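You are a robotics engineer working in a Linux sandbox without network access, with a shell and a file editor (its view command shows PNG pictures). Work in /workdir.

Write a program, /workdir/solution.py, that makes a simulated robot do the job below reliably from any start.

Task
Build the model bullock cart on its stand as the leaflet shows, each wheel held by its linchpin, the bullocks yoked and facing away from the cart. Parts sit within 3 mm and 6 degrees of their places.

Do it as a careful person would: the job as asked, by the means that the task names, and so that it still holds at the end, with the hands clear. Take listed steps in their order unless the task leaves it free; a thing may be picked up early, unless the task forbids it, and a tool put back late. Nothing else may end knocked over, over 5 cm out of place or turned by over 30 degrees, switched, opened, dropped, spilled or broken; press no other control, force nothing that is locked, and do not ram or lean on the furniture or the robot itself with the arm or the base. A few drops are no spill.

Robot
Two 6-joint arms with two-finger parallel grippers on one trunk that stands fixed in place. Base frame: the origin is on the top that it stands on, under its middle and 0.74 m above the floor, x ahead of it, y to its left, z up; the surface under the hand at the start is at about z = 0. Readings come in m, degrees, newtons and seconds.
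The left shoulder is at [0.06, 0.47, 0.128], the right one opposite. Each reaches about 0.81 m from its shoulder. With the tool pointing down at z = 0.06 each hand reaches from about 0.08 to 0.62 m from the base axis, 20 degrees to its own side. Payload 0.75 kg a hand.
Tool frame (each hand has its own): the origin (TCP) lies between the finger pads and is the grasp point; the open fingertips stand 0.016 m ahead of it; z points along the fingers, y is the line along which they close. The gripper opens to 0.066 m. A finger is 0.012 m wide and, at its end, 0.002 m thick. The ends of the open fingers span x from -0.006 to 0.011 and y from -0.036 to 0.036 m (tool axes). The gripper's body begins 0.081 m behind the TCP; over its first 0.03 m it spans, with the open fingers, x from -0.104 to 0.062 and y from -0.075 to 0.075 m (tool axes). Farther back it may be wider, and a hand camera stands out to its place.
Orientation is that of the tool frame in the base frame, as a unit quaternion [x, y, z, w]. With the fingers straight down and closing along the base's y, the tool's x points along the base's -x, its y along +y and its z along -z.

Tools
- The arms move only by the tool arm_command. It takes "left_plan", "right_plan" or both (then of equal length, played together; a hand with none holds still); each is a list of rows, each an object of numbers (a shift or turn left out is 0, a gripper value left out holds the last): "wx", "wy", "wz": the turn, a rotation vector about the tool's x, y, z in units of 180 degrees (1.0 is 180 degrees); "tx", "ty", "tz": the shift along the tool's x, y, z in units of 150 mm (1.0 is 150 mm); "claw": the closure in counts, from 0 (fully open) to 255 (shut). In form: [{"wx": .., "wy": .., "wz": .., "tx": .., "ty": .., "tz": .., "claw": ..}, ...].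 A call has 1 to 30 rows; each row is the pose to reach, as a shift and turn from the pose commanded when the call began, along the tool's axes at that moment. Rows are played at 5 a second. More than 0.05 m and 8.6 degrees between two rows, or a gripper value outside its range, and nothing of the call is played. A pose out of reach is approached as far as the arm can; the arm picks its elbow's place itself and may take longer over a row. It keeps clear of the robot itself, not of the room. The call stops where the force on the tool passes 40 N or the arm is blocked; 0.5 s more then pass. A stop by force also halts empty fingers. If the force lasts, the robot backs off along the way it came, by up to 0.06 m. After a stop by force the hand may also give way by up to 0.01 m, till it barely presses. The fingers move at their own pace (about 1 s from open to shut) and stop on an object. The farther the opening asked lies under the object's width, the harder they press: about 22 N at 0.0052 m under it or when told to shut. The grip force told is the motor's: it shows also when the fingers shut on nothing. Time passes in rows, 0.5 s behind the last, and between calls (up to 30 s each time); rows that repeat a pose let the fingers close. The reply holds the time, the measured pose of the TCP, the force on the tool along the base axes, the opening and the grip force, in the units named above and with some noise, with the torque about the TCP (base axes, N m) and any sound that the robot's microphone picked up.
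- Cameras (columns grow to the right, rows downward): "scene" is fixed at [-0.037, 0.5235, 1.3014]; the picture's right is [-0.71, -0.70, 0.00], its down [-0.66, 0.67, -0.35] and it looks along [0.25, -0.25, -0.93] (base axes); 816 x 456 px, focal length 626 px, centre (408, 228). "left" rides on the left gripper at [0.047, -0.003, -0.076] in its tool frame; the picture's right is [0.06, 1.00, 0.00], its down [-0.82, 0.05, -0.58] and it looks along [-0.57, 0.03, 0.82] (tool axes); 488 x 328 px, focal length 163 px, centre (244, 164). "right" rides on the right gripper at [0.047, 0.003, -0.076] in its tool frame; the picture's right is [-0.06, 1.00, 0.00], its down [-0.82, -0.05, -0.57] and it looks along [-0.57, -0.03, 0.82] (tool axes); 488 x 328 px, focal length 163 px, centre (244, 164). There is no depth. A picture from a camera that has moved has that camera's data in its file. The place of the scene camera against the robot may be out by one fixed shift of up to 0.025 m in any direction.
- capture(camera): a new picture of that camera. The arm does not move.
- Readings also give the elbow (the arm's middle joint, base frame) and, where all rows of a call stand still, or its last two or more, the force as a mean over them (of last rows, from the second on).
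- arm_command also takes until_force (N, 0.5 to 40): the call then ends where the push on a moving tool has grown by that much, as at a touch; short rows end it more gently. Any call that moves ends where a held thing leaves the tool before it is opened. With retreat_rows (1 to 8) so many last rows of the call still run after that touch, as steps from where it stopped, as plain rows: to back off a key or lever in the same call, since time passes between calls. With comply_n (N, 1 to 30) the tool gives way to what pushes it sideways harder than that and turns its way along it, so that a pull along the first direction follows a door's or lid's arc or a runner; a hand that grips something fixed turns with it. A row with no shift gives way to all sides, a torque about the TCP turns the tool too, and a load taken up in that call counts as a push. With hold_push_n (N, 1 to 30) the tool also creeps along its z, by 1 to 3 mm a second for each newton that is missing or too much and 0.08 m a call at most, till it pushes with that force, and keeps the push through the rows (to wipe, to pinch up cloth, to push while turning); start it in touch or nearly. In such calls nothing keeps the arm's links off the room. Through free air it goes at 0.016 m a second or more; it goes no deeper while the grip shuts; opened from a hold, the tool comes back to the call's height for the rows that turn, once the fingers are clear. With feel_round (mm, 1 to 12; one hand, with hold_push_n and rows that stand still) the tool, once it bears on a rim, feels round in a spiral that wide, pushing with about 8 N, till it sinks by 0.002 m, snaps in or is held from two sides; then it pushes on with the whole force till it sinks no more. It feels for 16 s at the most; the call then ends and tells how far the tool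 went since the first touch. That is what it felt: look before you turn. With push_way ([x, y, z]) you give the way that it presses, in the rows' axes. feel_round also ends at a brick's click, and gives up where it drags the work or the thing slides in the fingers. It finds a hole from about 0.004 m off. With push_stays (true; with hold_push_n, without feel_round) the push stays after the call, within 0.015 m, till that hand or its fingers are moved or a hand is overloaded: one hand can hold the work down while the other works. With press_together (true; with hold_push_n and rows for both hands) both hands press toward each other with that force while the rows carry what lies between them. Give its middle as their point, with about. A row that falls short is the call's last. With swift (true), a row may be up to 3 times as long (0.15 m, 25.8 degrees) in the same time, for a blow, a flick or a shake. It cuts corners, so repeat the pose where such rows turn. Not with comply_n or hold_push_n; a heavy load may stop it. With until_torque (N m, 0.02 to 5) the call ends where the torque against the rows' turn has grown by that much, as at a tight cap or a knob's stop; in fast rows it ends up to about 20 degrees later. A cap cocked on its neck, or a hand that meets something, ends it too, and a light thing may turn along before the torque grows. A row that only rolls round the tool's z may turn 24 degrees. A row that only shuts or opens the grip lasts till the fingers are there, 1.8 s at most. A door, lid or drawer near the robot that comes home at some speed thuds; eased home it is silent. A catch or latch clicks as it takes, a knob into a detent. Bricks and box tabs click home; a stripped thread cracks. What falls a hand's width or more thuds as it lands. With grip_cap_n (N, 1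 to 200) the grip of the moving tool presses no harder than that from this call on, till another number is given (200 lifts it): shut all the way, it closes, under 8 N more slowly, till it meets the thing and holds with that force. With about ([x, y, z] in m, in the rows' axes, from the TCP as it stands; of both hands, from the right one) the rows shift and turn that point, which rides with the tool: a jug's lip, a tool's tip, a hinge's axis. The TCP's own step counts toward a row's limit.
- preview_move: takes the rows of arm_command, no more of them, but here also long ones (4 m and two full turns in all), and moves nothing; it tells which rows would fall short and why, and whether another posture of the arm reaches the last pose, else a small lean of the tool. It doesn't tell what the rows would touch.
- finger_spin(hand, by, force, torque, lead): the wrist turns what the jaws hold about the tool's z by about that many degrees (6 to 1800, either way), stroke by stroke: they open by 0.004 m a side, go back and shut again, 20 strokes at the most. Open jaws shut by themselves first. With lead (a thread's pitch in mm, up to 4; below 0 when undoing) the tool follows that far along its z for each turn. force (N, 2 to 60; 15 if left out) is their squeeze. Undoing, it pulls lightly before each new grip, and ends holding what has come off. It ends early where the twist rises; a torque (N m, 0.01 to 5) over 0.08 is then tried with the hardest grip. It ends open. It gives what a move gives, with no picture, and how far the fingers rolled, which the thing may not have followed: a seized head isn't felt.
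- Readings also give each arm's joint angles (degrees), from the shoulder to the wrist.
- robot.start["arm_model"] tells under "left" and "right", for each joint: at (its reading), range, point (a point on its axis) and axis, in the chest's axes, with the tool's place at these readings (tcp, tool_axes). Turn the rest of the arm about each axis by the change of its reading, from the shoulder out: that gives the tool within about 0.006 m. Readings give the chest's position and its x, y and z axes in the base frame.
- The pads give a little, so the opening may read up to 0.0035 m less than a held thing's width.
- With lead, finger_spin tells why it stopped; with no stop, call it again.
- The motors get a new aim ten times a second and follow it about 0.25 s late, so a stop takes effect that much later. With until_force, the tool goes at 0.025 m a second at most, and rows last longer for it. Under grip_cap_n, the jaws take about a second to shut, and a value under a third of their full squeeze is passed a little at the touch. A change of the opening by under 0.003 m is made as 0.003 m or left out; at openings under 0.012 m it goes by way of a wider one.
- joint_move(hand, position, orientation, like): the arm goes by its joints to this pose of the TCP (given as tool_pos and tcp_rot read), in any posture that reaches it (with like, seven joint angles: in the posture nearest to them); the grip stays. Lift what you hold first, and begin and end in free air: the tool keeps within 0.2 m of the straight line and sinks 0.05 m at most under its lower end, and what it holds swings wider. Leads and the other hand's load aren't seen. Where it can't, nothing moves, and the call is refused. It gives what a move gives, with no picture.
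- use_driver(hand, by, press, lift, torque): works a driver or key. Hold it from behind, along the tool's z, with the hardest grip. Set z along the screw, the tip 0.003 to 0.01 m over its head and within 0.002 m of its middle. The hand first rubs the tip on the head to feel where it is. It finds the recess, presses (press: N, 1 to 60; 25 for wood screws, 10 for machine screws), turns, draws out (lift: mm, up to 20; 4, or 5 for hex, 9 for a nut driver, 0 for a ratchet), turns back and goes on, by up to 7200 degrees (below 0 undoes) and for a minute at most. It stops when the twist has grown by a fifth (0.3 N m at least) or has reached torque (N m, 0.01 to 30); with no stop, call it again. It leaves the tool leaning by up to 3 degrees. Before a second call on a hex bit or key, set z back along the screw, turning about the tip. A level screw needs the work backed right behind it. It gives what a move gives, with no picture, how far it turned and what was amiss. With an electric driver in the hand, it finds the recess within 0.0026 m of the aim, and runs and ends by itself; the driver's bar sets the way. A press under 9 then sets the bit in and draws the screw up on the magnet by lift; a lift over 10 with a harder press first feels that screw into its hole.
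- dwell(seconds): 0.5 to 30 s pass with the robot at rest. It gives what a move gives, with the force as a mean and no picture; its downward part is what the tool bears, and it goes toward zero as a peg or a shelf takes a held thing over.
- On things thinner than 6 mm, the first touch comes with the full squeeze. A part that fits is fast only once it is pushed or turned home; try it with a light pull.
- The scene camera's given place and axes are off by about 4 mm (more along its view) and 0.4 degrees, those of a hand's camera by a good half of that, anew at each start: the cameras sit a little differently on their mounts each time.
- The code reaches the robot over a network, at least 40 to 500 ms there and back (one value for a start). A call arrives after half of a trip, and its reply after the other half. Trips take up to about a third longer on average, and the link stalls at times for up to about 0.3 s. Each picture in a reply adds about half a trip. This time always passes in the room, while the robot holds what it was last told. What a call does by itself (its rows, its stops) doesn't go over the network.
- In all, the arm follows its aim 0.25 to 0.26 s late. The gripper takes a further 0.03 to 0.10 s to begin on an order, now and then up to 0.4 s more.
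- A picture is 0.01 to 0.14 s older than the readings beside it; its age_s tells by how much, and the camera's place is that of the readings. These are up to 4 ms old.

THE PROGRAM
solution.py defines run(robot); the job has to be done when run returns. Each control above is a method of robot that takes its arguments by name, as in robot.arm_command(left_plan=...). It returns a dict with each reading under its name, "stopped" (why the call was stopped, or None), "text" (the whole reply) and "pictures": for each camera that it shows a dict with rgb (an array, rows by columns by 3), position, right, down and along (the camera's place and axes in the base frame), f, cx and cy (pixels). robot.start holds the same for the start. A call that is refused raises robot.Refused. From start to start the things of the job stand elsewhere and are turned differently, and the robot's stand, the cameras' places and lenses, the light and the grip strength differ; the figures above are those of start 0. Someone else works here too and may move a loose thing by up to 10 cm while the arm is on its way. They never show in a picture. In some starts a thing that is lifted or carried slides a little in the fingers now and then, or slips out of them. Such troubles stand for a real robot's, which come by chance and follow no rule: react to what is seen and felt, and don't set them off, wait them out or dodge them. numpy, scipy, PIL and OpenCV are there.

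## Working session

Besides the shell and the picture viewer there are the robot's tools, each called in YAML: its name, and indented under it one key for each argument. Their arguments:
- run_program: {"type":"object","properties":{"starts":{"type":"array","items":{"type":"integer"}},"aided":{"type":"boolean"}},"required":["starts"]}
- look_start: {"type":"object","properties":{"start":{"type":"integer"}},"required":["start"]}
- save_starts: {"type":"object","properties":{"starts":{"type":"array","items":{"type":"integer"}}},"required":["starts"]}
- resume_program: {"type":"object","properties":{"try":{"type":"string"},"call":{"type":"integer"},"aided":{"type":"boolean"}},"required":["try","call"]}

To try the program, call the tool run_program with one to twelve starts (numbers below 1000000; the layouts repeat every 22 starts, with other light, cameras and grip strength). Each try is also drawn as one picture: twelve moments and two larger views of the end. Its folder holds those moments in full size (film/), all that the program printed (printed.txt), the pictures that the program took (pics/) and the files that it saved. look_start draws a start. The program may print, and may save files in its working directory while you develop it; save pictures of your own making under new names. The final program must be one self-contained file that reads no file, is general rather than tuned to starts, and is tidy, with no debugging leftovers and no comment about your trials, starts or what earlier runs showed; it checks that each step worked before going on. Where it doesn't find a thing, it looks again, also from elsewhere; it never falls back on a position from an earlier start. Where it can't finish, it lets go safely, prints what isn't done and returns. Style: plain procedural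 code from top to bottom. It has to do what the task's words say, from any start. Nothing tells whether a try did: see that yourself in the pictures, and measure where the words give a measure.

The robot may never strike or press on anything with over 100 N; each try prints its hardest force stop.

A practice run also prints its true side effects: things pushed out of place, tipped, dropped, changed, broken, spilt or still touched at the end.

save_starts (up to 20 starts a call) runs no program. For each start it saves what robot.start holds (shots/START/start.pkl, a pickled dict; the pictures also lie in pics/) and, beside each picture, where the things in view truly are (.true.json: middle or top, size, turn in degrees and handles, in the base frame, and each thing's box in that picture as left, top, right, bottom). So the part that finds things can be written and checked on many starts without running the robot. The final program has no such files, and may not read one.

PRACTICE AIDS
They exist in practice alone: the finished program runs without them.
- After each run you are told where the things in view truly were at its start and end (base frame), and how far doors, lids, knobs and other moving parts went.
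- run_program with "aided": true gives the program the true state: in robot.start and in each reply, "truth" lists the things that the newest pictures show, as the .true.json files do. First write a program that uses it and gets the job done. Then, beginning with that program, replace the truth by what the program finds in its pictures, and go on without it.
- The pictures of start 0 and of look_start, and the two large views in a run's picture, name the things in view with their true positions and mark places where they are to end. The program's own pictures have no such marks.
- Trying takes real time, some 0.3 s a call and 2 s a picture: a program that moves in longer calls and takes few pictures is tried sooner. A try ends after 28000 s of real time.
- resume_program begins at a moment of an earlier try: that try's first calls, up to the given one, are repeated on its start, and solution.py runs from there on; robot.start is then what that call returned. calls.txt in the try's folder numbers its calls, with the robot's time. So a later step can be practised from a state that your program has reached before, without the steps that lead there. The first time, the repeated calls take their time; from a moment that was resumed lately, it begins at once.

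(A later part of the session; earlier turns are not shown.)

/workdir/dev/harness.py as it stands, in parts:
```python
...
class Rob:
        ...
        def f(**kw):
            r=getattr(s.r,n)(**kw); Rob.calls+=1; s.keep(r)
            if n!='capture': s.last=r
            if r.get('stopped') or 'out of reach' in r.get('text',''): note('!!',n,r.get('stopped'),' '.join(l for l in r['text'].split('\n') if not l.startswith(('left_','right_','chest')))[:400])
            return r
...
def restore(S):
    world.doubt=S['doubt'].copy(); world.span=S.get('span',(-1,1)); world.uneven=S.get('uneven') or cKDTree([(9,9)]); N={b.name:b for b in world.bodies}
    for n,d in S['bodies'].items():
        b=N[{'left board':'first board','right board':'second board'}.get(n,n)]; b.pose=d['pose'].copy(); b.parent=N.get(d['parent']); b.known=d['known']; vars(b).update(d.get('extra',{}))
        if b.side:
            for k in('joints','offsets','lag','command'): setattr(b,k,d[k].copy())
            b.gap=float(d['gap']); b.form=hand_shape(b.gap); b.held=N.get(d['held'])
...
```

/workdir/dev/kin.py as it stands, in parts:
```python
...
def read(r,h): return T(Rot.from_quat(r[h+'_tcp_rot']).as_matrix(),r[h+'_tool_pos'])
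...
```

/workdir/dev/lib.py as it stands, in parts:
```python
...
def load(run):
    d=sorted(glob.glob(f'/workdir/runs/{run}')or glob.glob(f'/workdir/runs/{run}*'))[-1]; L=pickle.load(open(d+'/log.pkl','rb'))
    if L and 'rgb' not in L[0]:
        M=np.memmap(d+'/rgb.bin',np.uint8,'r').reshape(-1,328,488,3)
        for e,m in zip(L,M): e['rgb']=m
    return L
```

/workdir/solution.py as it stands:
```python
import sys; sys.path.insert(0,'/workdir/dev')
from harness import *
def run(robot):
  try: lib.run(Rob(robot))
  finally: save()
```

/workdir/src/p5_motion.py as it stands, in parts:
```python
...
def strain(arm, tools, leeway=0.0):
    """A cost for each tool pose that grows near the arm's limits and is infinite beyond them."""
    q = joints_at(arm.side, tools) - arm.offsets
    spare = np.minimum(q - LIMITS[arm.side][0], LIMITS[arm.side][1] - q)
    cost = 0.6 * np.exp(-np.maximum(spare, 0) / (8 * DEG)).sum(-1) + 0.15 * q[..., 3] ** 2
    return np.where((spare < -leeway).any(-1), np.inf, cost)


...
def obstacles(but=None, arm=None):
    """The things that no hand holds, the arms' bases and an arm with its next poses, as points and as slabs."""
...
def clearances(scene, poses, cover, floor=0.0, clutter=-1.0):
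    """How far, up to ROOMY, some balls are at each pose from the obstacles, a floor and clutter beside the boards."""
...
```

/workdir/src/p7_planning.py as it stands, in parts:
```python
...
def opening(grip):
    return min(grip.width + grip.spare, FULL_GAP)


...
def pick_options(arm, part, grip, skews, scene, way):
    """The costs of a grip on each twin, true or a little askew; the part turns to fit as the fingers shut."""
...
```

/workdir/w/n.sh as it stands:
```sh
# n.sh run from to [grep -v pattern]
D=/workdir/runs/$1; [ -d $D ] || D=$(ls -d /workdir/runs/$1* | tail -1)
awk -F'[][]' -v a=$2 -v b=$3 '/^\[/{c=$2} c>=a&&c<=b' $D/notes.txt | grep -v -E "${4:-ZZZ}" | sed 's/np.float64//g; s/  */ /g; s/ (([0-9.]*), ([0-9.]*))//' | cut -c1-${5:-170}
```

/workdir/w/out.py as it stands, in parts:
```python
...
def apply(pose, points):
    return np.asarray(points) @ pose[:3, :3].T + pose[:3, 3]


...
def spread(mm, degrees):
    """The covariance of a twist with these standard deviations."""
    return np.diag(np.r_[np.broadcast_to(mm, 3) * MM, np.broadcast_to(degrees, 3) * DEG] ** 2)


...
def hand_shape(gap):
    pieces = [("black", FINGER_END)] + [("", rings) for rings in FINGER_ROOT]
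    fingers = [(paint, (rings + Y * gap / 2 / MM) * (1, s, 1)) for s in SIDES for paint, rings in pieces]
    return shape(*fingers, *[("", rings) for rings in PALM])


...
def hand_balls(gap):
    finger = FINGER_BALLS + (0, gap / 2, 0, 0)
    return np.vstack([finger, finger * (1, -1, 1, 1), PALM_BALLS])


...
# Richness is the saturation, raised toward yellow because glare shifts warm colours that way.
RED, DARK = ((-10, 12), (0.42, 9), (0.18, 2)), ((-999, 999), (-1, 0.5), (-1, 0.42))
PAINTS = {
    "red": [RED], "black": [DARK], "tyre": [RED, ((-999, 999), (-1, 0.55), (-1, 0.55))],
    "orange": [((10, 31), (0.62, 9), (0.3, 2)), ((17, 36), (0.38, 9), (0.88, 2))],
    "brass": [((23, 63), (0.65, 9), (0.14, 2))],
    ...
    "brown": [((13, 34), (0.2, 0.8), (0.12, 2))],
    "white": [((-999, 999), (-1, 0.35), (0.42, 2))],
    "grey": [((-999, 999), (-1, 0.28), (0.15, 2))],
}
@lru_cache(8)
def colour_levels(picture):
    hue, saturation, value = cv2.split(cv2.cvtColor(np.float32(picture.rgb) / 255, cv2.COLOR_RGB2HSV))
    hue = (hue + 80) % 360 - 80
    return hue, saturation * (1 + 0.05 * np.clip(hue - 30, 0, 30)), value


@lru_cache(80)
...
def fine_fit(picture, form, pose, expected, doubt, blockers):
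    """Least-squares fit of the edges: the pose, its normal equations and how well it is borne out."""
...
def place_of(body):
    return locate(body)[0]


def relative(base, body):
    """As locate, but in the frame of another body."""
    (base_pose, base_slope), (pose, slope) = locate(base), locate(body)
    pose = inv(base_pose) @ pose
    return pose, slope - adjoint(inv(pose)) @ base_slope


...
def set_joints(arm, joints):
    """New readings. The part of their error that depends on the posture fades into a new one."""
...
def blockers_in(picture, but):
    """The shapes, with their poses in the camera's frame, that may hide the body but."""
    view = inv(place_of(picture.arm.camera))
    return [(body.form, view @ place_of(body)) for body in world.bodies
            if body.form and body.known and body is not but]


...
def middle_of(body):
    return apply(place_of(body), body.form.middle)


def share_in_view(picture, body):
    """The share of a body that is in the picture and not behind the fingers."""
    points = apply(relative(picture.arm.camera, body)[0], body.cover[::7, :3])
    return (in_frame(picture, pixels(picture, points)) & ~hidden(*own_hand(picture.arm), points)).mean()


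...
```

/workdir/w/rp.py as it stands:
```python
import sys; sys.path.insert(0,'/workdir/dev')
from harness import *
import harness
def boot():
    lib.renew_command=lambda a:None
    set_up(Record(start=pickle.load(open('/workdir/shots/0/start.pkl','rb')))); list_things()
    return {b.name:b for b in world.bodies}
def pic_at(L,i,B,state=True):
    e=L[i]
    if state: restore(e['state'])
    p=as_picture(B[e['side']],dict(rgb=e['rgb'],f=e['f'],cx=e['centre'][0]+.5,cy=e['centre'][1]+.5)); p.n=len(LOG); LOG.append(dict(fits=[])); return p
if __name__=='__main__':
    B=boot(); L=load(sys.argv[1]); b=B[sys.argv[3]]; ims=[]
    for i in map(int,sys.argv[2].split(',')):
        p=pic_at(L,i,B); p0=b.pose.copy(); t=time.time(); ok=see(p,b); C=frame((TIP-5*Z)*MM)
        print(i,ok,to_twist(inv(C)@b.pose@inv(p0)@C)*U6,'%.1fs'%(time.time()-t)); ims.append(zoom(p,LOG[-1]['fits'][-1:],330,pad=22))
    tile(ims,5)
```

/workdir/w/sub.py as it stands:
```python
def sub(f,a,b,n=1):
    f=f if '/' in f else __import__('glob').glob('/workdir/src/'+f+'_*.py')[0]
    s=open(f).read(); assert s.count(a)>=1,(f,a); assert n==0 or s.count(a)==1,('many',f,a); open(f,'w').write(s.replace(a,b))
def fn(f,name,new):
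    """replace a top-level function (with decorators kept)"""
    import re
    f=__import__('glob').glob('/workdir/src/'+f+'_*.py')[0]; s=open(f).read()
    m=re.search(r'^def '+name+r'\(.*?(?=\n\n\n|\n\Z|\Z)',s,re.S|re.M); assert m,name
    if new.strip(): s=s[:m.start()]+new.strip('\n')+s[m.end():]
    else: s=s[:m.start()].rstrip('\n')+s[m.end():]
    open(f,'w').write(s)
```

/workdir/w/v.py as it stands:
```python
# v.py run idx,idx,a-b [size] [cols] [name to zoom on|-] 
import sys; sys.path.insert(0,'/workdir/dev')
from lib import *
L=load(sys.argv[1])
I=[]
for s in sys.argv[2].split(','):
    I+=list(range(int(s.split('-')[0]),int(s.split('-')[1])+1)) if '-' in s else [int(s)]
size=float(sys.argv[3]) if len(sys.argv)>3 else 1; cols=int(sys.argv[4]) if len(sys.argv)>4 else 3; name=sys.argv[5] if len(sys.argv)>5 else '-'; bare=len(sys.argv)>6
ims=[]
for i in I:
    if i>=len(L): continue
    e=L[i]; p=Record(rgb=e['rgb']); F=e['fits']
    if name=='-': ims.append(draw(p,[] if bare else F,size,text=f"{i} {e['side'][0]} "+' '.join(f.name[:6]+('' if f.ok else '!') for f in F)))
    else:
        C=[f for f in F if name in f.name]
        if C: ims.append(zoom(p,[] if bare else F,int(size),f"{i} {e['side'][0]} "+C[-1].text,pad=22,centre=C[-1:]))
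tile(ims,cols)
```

View /workdir/w/a.png

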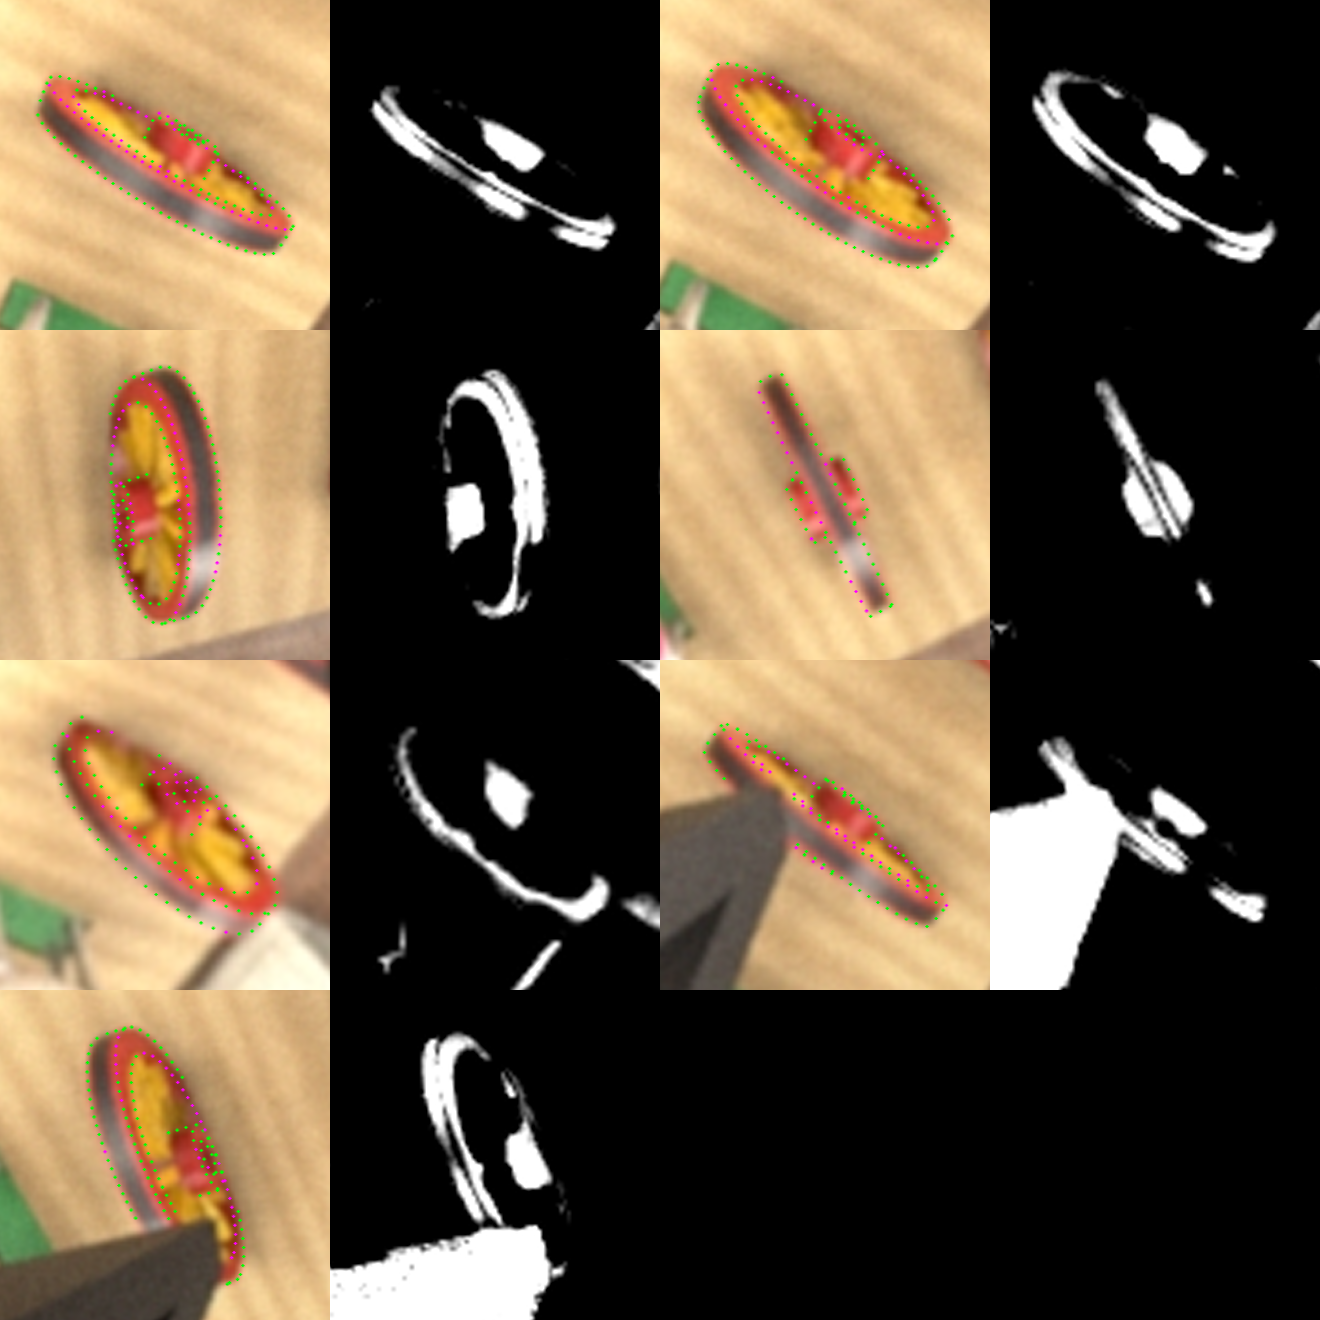

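```bash
cd /workdir; export OMP_NUM_THREADS=1; cat > w/x.py <<'E'
import sys; sys.path.insert(0,'/workdir/w')
from rp import *
import json
B=boot(); R=[]
for s in range(40):
    try: d=pickle.load(open(f'shots/{s}/start.pkl','rb'))
    except: continue
    for side in('left','right'):
        im=d['pictures'][side]['rgb'].astype(float)
        fing=np.vstack([im[255:320,5:90].reshape(-1,3),im[255:320,-90:-5].reshape(-1,3)]); f=np.median(fing,0)
        T=json.load(open(f'shots/{s}/pics/000_{side}.true.json'))['things']
        px=im.reshape(-1,3); mx=px.max(1); sat=1-px.min(1)/np.maximum(mx,1)
        hsv=cv2.cvtColor(np.float32(im/255),cv2.COLOR_RGB2HSV).reshape(-1,3)
        w=px[(sat<.25)&(mx>120)&(mx<248)]; w=np.median(w,0) if len(w)>300 else np.full(3,np.nan)
        pine=px[(hsv[:,0]>29)&(hsv[:,0]<55)&(hsv[:,1]>.22)&(hsv[:,1]<.5)&(mx>130)]; pine=np.median(pine,0)
        g=cv2.Laplacian(np.float32(im[...,1]),-1)
        R.append(np.r_[s,f[1],np.log(f[[0,2]]/f[1]),w[1],np.log(w[[0,2]]/w[1]),pine[1],np.log(pine[[0,2]]/pine[1]),(mx>=254).mean()])
R=np.array(R); print(R[[18,19,4,5]]); print('mean',np.nanmean(R,0)); print('std',np.nanstd(R,0).round(3)*100); print('min',np.nanmin(R,0)); print('max',np.nanmax(R,0))
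ok=~np.isnan(R).any(1); print(np.corrcoef(R[ok][:,1:10].T))
E
python3 w/x.py
```

```text
[[  9.    58.     0.11  -0.13 195.     0.05  -0.13 213.     0.16  -0.32   0.21]
 [  9.    57.     0.1   -0.09 209.     0.08  -0.11 194.     0.16  -0.28   0.01]
 [  2.    95.     0.04  -0.02 195.     0.05  -0.06 205.     0.16  -0.29   0.19]
 [  2.    68.     0.07  -0.06 194.     0.07  -0.09 191.     0.17  -0.3    0.12]]
mean [ 19.5   63.21   0.06  -0.05 191.61   0.05  -0.08 194.95   0.16  -0.29   0.09]
std [1154.3 1193.6    3.8    4.  1133.4    2.5    3.4 1630.6    2.4    2.5    9.5]
min [  0.    36.    -0.05  -0.18 163.    -0.02  -0.17 146.     0.07  -0.34   0.  ]
max [ 39.    99.     0.17   0.05 221.     0.1    0.   224.     0.22  -0.21   0.32]
[[ 1.   -0.31  0.29  0.21 -0.02  0.09  0.52 -0.11  0.01]
 [-0.31  1.   -0.68 -0.19  0.82 -0.36  0.01  0.67 -0.59]
 [ 0.29 -0.68  1.   -0.01 -0.49  0.58 -0.07 -0.34  0.82]
 [ 0.21 -0.19 -0.01  1.   -0.12 -0.27  0.29 -0.27 -0.08]
 [-0.02  0.82 -0.49 -0.12  1.   -0.42 -0.06  0.79 -0.62]
 [ 0.09 -0.36  0.58 -0.27 -0.42  1.    0.23 -0.21  0.7 ]
 [ 0.52  0.01 -0.07  0.29 -0.06  0.23  1.   -0.26 -0.02]
 [-0.11  0.67 -0.34 -0.27  0.79 -0.21 -0.26  1.   -0.48]
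 [ 0.01 -0.59  0.82 -0.08 -0.62  0.7  -0.02 -0.48  1.  ]]
```

```bash
cd /workdir; export OMP_NUM_THREADS=1; cat > w/ev.py <<'E'
# ev.py variant: evidence of the true poses in the survey pictures
import sys; sys.path.insert(0,'/workdir/w')
from rp import *
exec(open('/workdir/w/var.py').read())
runs=[d.split('/')[-1] for d in sorted(glob.glob('/workdir/runs/027*')+glob.glob('/workdir/runs/035*'))]
for v in sys.argv[1:]:
  variant(v); R={}
  for run in runs:
    B=boot(); L=load(run); c=sorted(glob.glob(f'/workdir/runs/{run}/cp*.pkl'),key=lambda f:int(f.split('cp')[-1][:-4]))
    S=pickle.load(open(c[0],'rb')) if c else L[-1]['state']
    for i in range(4,22):
        p=pic_at(L,i,B,False); restore(S)
        for a in world.arms: d=L[i]['state']['bodies'][a.name]; set_joints(a,d['joints']); a.form=hand_shape(float(d['gap']))
        for b in world.parts:
            if b.known and share_in_view(p,b)>.8 and norm(middle_of(b)-place_of(p.arm.camera)[:3,3])<.3+3*b.form.radius:
                m,sl=relative(p.arm.camera,b); f=fine_fit(p,b.form,m,m,spread(1.5,1.5),blockers_in(p,b))
                if f: R.setdefault(b.name.split()[-1] if 'bull' not in b.name else b.name[:5],{}).setdefault(run,[]).append((f.merit-CHANCE_MERIT)*f.edges.weight.sum()**.5-1)
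  print(v,' '.join('%s %.1f/%.1f'%(k[:5],np.mean(x),min(x)) for k,r in R.items() for x in[[np.mean(sorted(e)[-3:]) for e in r.values()]]),flush=True)
E
cat > w/var.py <<'E'
_P=dict(lib.PAINTS); _cl=lib.colour_levels
def variant(v):
    lib.PAINTS.update(_P); k=float(v.split(',')[0]); sg=float(v.split(',')[1])
    @lru_cache(8)
    def cl(picture):
        im=np.float32(picture.rgb)/255; im=np.clip(im+k*(cv2.GaussianBlur(im,(0,0),.7)-cv2.GaussianBlur(im,(0,0),sg)),0,1)
        hue, saturation, value = cv2.split(cv2.cvtColor(im, cv2.COLOR_RGB2HSV))
        hue = (hue + 80) % 360 - 80
        return hue, saturation * (1 + 0.05 * np.clip(hue - 30, 0, 30)), value
    lib.colour_levels=cl
    if 't' in v: lib.PAINTS['tyre']=[((-10,17),(.42,9),(.18,2)),((-999,999),(-1,.55),(-1,.55)),((-20,22),(.08,.45),(.3,.8))]
E
(python3 w/ev.py 0,2 0.7,2 1.2,2 > w/o0.txt & python3 w/ev.py 0,2,t 1,3 1,2,t > w/o1.txt; wait; cat w/o0.txt w/o1.txt)
```

```text
0,2 black 1.8/0.9 bed 7.3/5.3 rail 3.9/2.4 yoke 2.4/1.4 wheel 2.8/0.4 white 2.6/1.7 linch 1.7/1.0 doll 1.8/1.1
0.7,2 black 1.9/1.1 bed 7.4/5.0 rail 4.0/2.5 yoke 2.2/1.0 wheel 3.2/1.2 white 3.0/2.0 linch 1.7/1.1 doll 1.8/1.3
1.2,2 black 1.9/1.1 bed 7.1/4.0 rail 4.0/2.5 yoke 2.1/0.7 wheel 3.3/1.6 white 3.2/2.1 linch 1.6/1.1 doll 1.8/1.4
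0,2,t black 1.8/0.9 bed 7.3/5.3 rail 3.9/2.4 yoke 2.4/1.4 wheel 3.6/1.9 white 2.6/1.7 linch 1.7/1.0 doll 1.8/1.1
1,3 black 1.8/1.2 bed 6.9/4.0 rail 3.9/2.5 yoke 2.0/0.6 wheel 3.3/1.8 white 3.2/2.2 linch 1.6/1.1 doll 1.8/1.5
1,2,t black 1.9/1.2 bed 7.2/4.3 rail 4.0/2.5 yoke 2.1/0.7 wheel 3.7/2.4 white 3.2/2.0 linch 1.6/1.0 doll 1.8/1.4
```

```bash
cd /workdir; export OMP_NUM_THREADS=1; python3 - <<'E'
import sys; sys.path.insert(0,'w')
from sub import *
fn('p3','colour_levels','''def colour_levels(picture):
    image = np.float32(picture.rgb) / 255
    sharper = image + 0.5 * (cv2.GaussianBlur(image, (0, 0), 0.7) - cv2.GaussianBlur(image, (0, 0), 2))
    hue, saturation, value = cv2.split(cv2.cvtColor(np.clip(sharper, 0, 1), cv2.COLOR_RGB2HSV))
    hue = (hue + 80) % 360 - 80
    return hue, saturation * (1 + 0.05 * np.clip(hue - 30, 0, 30)), value''')
sub('p3','''RED, DARK = ((-10, 12), (0.42, 9), (0.18, 2)), ((-999, 999), (-1, 0.5), (-1, 0.42))
PAINTS = {
    "red": [RED], "black": [DARK], "tyre": [RED, ((-999, 999), (-1, 0.55), (-1, 0.55))],
    "orange": [((10, 31),''','''ANY_HUE = (-999, 999)
PAINTS = {
    "red": [((-10, 12), (0.42, 9), (0.18, 2))],
    "black": [(ANY_HUE, (-1, 0.5), (-1, 0.42))],
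    "tyre": [((-10, 16), (0.42, 9), (0.18, 2)), ((-20, 20), (0.08, 0.45), (0.3, 0.8)),
             (ANY_HUE, (-1, 0.55), (-1, 0.55))],
    "orange": [((7, 31),''')
sub('p3','[((-999, 999), (-1, 0.35)','[(ANY_HUE, (-1, 0.35)')
sub('p3','[((-999, 999), (-1, 0.28)','[(ANY_HUE, (-1, 0.28)')
E
echo 'def variant(v): pass' > w/var.py; python3 w/ev.py 0; sh w/n.sh 035_start3 495 516 'settle|views|^left|^right|^chest' 130;  sh w/n.sh 035_start5 150 470 'settle|views|^left|^right|^chest| pic|CHECK|aim' 220 | head -60
```

```text
0 black 1.9/1.1 bed 7.4/5.2 rail 4.0/2.5 yoke 2.2/1.1 wheel 3.7/2.0 white 3.0/1.9 linch 1.6/1.1 doll 1.8/1.3
[495] pic194 l bed n459 s0.99 m0.84 e9.5 x1 
[498] pic195 l bed n521 s0.99 m0.85 e10.2 x1 
[498] at grip [-0.59 -0.15 0.7 0.35 0.19 0.08]
[499] gap 55.00 56.00
[501] pic196 l bed n523 s0.99 m0.84 e10.2 x0 
[501] lifted [-0.72 0.06 1.11 0.62 0.27 -0.03] 55.00
[501] CHECKPOINT 501 bed real 1359
[501] seat left 0.40 [ 0. 0.01 -1. ]
[502] !! arm_command stopped in row 6 (left hand): the held thing left the tool; the commanded pose is now the measured one t: 105
[503] the part has slipped out of the left hand
[503] CHECKPOINT 503 bed real 1360
[503] looking for bed
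[503] identify bed False [] 
[505] identify bed False [0.63] [331.53 155.65 15.21]
[507] identify bed False [0.63] [331.53 155.6 15.22]
[509] identify bed False [0.63] [331.53 155.59 15.23]
[511] identify bed True [4.81 0.99] [234.91 94.53 14.09]
[513] pic201 l bed n386 s0.99 m0.86 e8.1 x0 
[513] no way to take the bed
[513] CHECKPOINT 513 bed real 1373
[515] pic202 l bed n369 s0.98 m0.67 e4.9 x1 
[515] no way to take the bed
[515] CHECKPOINT 515 bed real 1375
[188] plan left linchpin left w 37.00 [ 0.26 -0.97 0. ] 73 11.52 2 [-0.22 0.16 -0.96]
[190] !! arm_command None t: 301.1 left hand out of reach, approached as far as the arm can: row 6 (row 6: the arm would meet the robot's body; short by 0.001 m and 3.0 degrees) left joints allow a turn about the tool's 
[191] the left arm was stopped on its way
[204] no way to take the left linchpin
[214] no way to take the left linchpin
[222] no way to take the left linchpin
[227] plan left linchpin left w 37.00 [ 0.22 -0.98 -0.01] 10 11.79 2 [-0.19 0.13 -0.97]
[231] !! arm_command None t: 332.6 left hand out of reach, approached as far as the arm can: row 5 (row 5: the arm would meet the robot's body; short by 0.003 m and 1.0 degrees) left joints allow a turn about the tool's 
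[233] the left arm was stopped near its goal
[244] no way to take the left linchpin
[256] no way to take the left linchpin
[271] plan left linchpin left w 37.00 [ 0.22 -0.98 0.04] 14 13.88 2 [-0.18 0.19 -0.96]
[273] !! arm_command None t: 359.1 left hand out of reach, approached as far as the arm can: row 4 (row 4: the arm would meet the robot's body; short by 0.005 m and 4.0 degrees) left joints allow a turn about the tool's 
[274] the left arm was stopped on its way
[294] no way to take the left linchpin
[313] no way to take the left linchpin
[329] no way to take the left linchpin
[337] plan left linchpin left w 37.00 [ 0.17 -0.98 0.01] 19 12.16 2 [-0.18 0.15 -0.97]
[341] !! arm_command None t: 396.7 left hand out of reach, approached as far as the arm can: row 5 (row 5: the arm would meet the robot's body; short by 0.003 m and 1.0 degrees) left joints allow a turn about the tool's 
[343] the left arm was stopped near its goal
[364] plan left linchpin left w 37.00 [ 0.11 -0.99 0.01] 25 12.90 2 [-0.12 0.12 -0.99]
[372] at grip [-0.1 -0.33 0.4 -0.21 0.27 -0.06]
[373] gap 35.80 37.00
[375] lifted [ 0.35 0.06 0.03 -0.46 0.33 0.05] 35.80
[375] held inf 8.27 20 21
[387] at grip [-0.35 0.41 -0.14 6.02 1.72 1.81]
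[388] gap 4.80 5.50
[392] passed [-0.28 1.14 -1.2 5.76 -0.18 1.62] 4.80
[392] held inf 4.82 2 11
[405] at grip [-0.3 0.14 0.2 -0.02 0.05 0.33]
[406] gap 10.60 11.50
[410] passed [ 1.48 -0.01 0.53 -0.07 -4.06 0.39] 10.60
[410] seat left 3.86 [-0. 0.19 -0.98]
[417] shown 1 1.16
[420] shown 2 0.60
[422] shown 3 0.57
[424] shown 4 0.42
[447] entered [6.12 0.59 0.6 ] hand [ 1.97 0. -5.77 0.44 0.42 0.01]
[449] entered [1.93 0.64 0.13] hand [ 0.08 -0.14 -1.97 0.19 0.09 -0.35]
[451] entered [1.98 0.59 0.06] hand [ 0.16 -0.31 -2.02 -0.08 -0.06 0.21]
[455] released True [-0.06 0.28 1.43] 1.76
[457] inspected True [-0.81 0.36 1.58] 0.75
[459] inspected True [-0.67 0.36 1.42] 0.52
[459] nudge 0 1.83 [ 0. -0.34 -0.94] False
[463] lean [-0.63 0.17 -0.64] 0.57 TRUE 1 [0.402, 0.11, 0.068]
[466] no way to take the right linchpin
[468] no way to take the right linchpin
[470] no way to take the right linchpin
```

```bash
cd /workdir; export OMP_NUM_THREADS=1; cat > w/x.py <<'E'
import sys; sys.path.insert(0,'/workdir/w')
from rp import *
for run,c,nm in(('035_start5',466,'right linchpin'),('035_start5',204,'left linchpin'),('035_start11',264,'right linchpin'),('035_start3',513,'bed')):
    B=boot(); restore(pickle.load(open(f'/workdir/runs/{run}/cp{c}.pkl','rb')))
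    p=B[nm]; arm=B['left']; P=place_of(p); bd=min(world.landmarks[1:],key=lambda b:norm(middle_of(b)-middle_of(p)))
    print(run,'mid',middle_of(p)/MM,'axes',P[:3,2],P[:3,0],'in board',apply(relative(bd,p)[0],[(0,0,0),(0,0,.029)])/MM)
    scene=obstacles(); way=28*MM*Z
    for a in world.arms:
      o=[]
      for g,grip in enumerate(p.kind.grips):
        T=P@p.twins@grip.tool; s=strain(a,T); cl=clearances(scene,T,hand_balls(opening(grip))).min(-1); cl[np.isinf(s)]=-1
        r=pick_options(a,p,grip,12,scene,way)
        if cl.max()>-.004: o.append(f'{g}:{cl.max()/MM:.1f}/{len(r)}')
      print(a.side,' '.join(o))
E
python3 w/x.py; python3 w/v.py 035_start3 201,202 1.3 2; cp w/a.png w/b.png; sh w/n.sh 035_start5 465 470 'settle|views' ; sh w/n.sh 035_start11 240 290 'settle|views'
```

```text
035_start5 mid [259.84 534.51   5.  ] axes [-0.98  0.2  -0.  ] [-0.2  -0.98 -0.  ] in board [[ -79.06  133.48    5.85]
 [-107.59  138.64    5.7 ]]
left 8:-3.8/0 10:-3.1/0 11:-3.0/0 12:-2.7/0 13:-2.7/0 14:-3.5/0 15:-3.5/0 16:-2.7/0 17:-2.7/0 18:-2.5/0 19:-2.5/0 20:-3.9/0 21:-3.3/0 24:-3.2/0 25:-3.0/0 26:-1.0/1 27:-1.5/0
right 
035_start5 mid [184.71 414.74   4.66] axes [ 0.65  0.76 -0.01] [-0.76  0.65  0.03] in board [[-182.7     1.31    5.46]
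 [-164.37   23.79    5.18]]
left 8:-2.3/0 9:-3.1/0 10:-0.3/0 11:-0.5/0 12:-0.9/2 13:1.3/4 14:-2.2/0 15:-2.2/0 16:-0.6/0 17:-0.5/0 18:-0.7/0 19:-0.7/1 20:-2.0/0 21:-2.0/0 22:1.4/0 24:1.3/2 26:1.2/0
right 
035_start11 mid [199.88 427.2    6.35] axes [-0.65  0.76 -0.01] [-0.76 -0.65  0.  ] in board [[-141.95  -36.5     6.56]
 [-160.94  -14.58    6.37]]
left 8:-3.9/0 10:-0.7/0 11:-2.6/0 12:2.8/8 13:-0.3/8 14:0.0/5 15:1.0/4 16:-2.9/0 18:-1.0/0 19:-1.3/0 20:-1.3/0 21:-1.3/0
right 
035_start3 mid [234.69  94.5   13.7 ] axes [-0.01  0.03 -1.  ] [-0.84 -0.54 -0.01] in board [[-75.71 157.87  27.63]
 [-75.85 158.63  -1.36]]
left 
right 
[466] pic111 l right linchpin n64 s0.82 m0.65 e1.4 x2 
[466] no way to take the right linchpin
[466] CHECKPOINT 466 right linchpin real 1267
[468] pic112 l right linchpin n77 s0.83 m0.65 e1.7 x3 
[468] no way to take the right linchpin
[468] CHECKPOINT 468 right linchpin real 1270
[470] pic113 l right linchpin n91 s0.87 m0.69 e2.3 x1 
[470] no way to take the right linchpin
[470] CHECKPOINT 470 right linchpin real 1274
[264] no way to take the right linchpin
[264] CHECKPOINT 264 right linchpin real 1048
[266] pic99 l right linchpin n83 s0.82 m0.66 e1.9 x1 
[285] no way to take the right linchpin
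[285] CHECKPOINT 285 right linchpin real 1054
[287] pic100 l first board n242 s1.00 m0.90 e6.2 x0 WIDE 
[287] pic100 l right linchpin n70 s0.69 m0.55 e0.9 x0 
```

View /workdir/w/b.png

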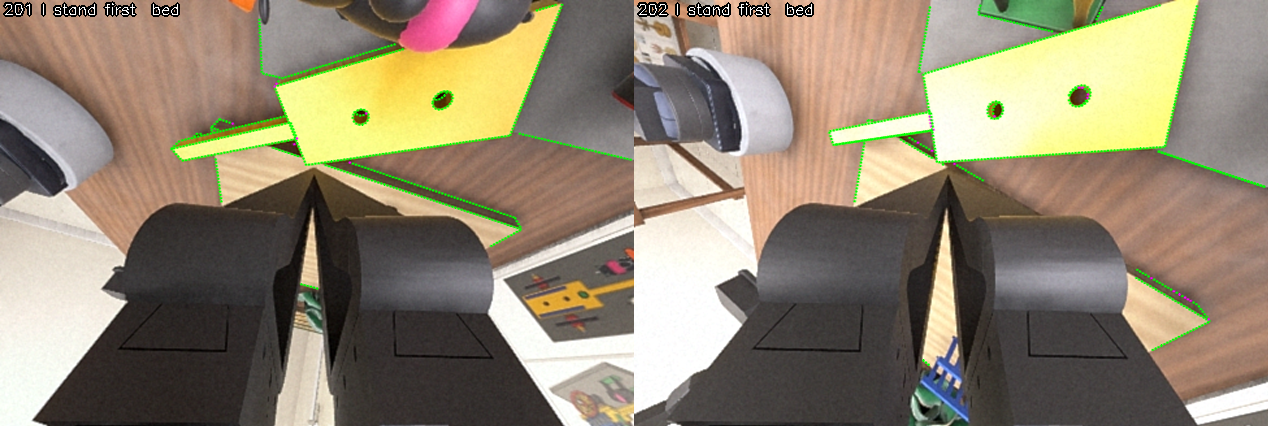

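```bash
cd /workdir; for d in $(grep -l preview_move runs/0[0-2]*/solution.py); do echo $d $(grep -c preview $(dirname $d)/calls.txt) $(ls $(dirname $d) | grep -v -E 'calls|film|pics|printed|solution|^cp' | tr '\n' ' '); done; ls w | tr '\n' ' '
```

```text
runs/006_start0/solution.py 2 log.pkl
runs/011_start0/solution.py 524 notes.txt probe.pkl
runs/012_start0/solution.py 300 notes.txt probe.pkl
runs/013_start0/solution.py 60 notes.txt
runs/020_start4/solution.py 300 log.pkl notes.txt
M0.pkl M1.pkl a.png a0.png a1.png a2.png a3.png a_left.png a_right.png b.png b1.py ba8.pkl ba8b.pkl ba8c.pkl ba_bed.png ba_bullock.png ba_doll.png ba_pin.png ba_rail.png ba_wheel.png ba_yoke.png base.pkl bb.sh bench.pkl bench.py build.py cal8.pkl col.pkl col.py col2.py d1.py d2.py d_a.pkl d_b.pkl dd.sh e1.py e2.py e3.py e4.py e5.py ev.py f1.py fin.py grid.py ims_10.pkl ims_12.pkl ims_15.pkl ims_3.pkl ims_4.pkl ims_7.pkl kb.py kb_018_start0.pkl kb_018_start1.pkl kb_018_start2.pkl kin0.pkl kin12.pkl l.py mask.png mk.sh mkbench.py mont.py mv.py n.sh o0.txt o1.txt out.py p1.py par.pkl par_bed.pkl par_bullock.pkl par_doll.pkl par_pin.pkl par_rail.pkl par_wheel.pkl par_yoke.pkl prof.out pt.py pt2.py q1.py q2.py q3.py q4.py q5.py q6.py q7.py q8.py rp.py s0_left.png s0_right.png s0_scene.png src_c2 src_c3 src_c4 src_c5 src_old sub.py t.py tab.py tri.py v.py var.py wide.py x.py z.py z1.py z2.py 
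```

```bash
cd /workdir; ls; wc -l src/*
```

```text
dev
pics
runs
shots
solution.py
src
start0
w
     6 src/head.txt
   196 src/p1_geometry.py
   117 src/p2_shapes.py
   266 src/p3_edges.py
   140 src/p4_filter.py
   305 src/p5_motion.py
   207 src/p6_looking.py
   223 src/p6x_search.py
   276 src/p7_planning.py
   256 src/p8_actions.py
    73 src/p8x_pins.py
    79 src/p9_job.py
  2144 total
```

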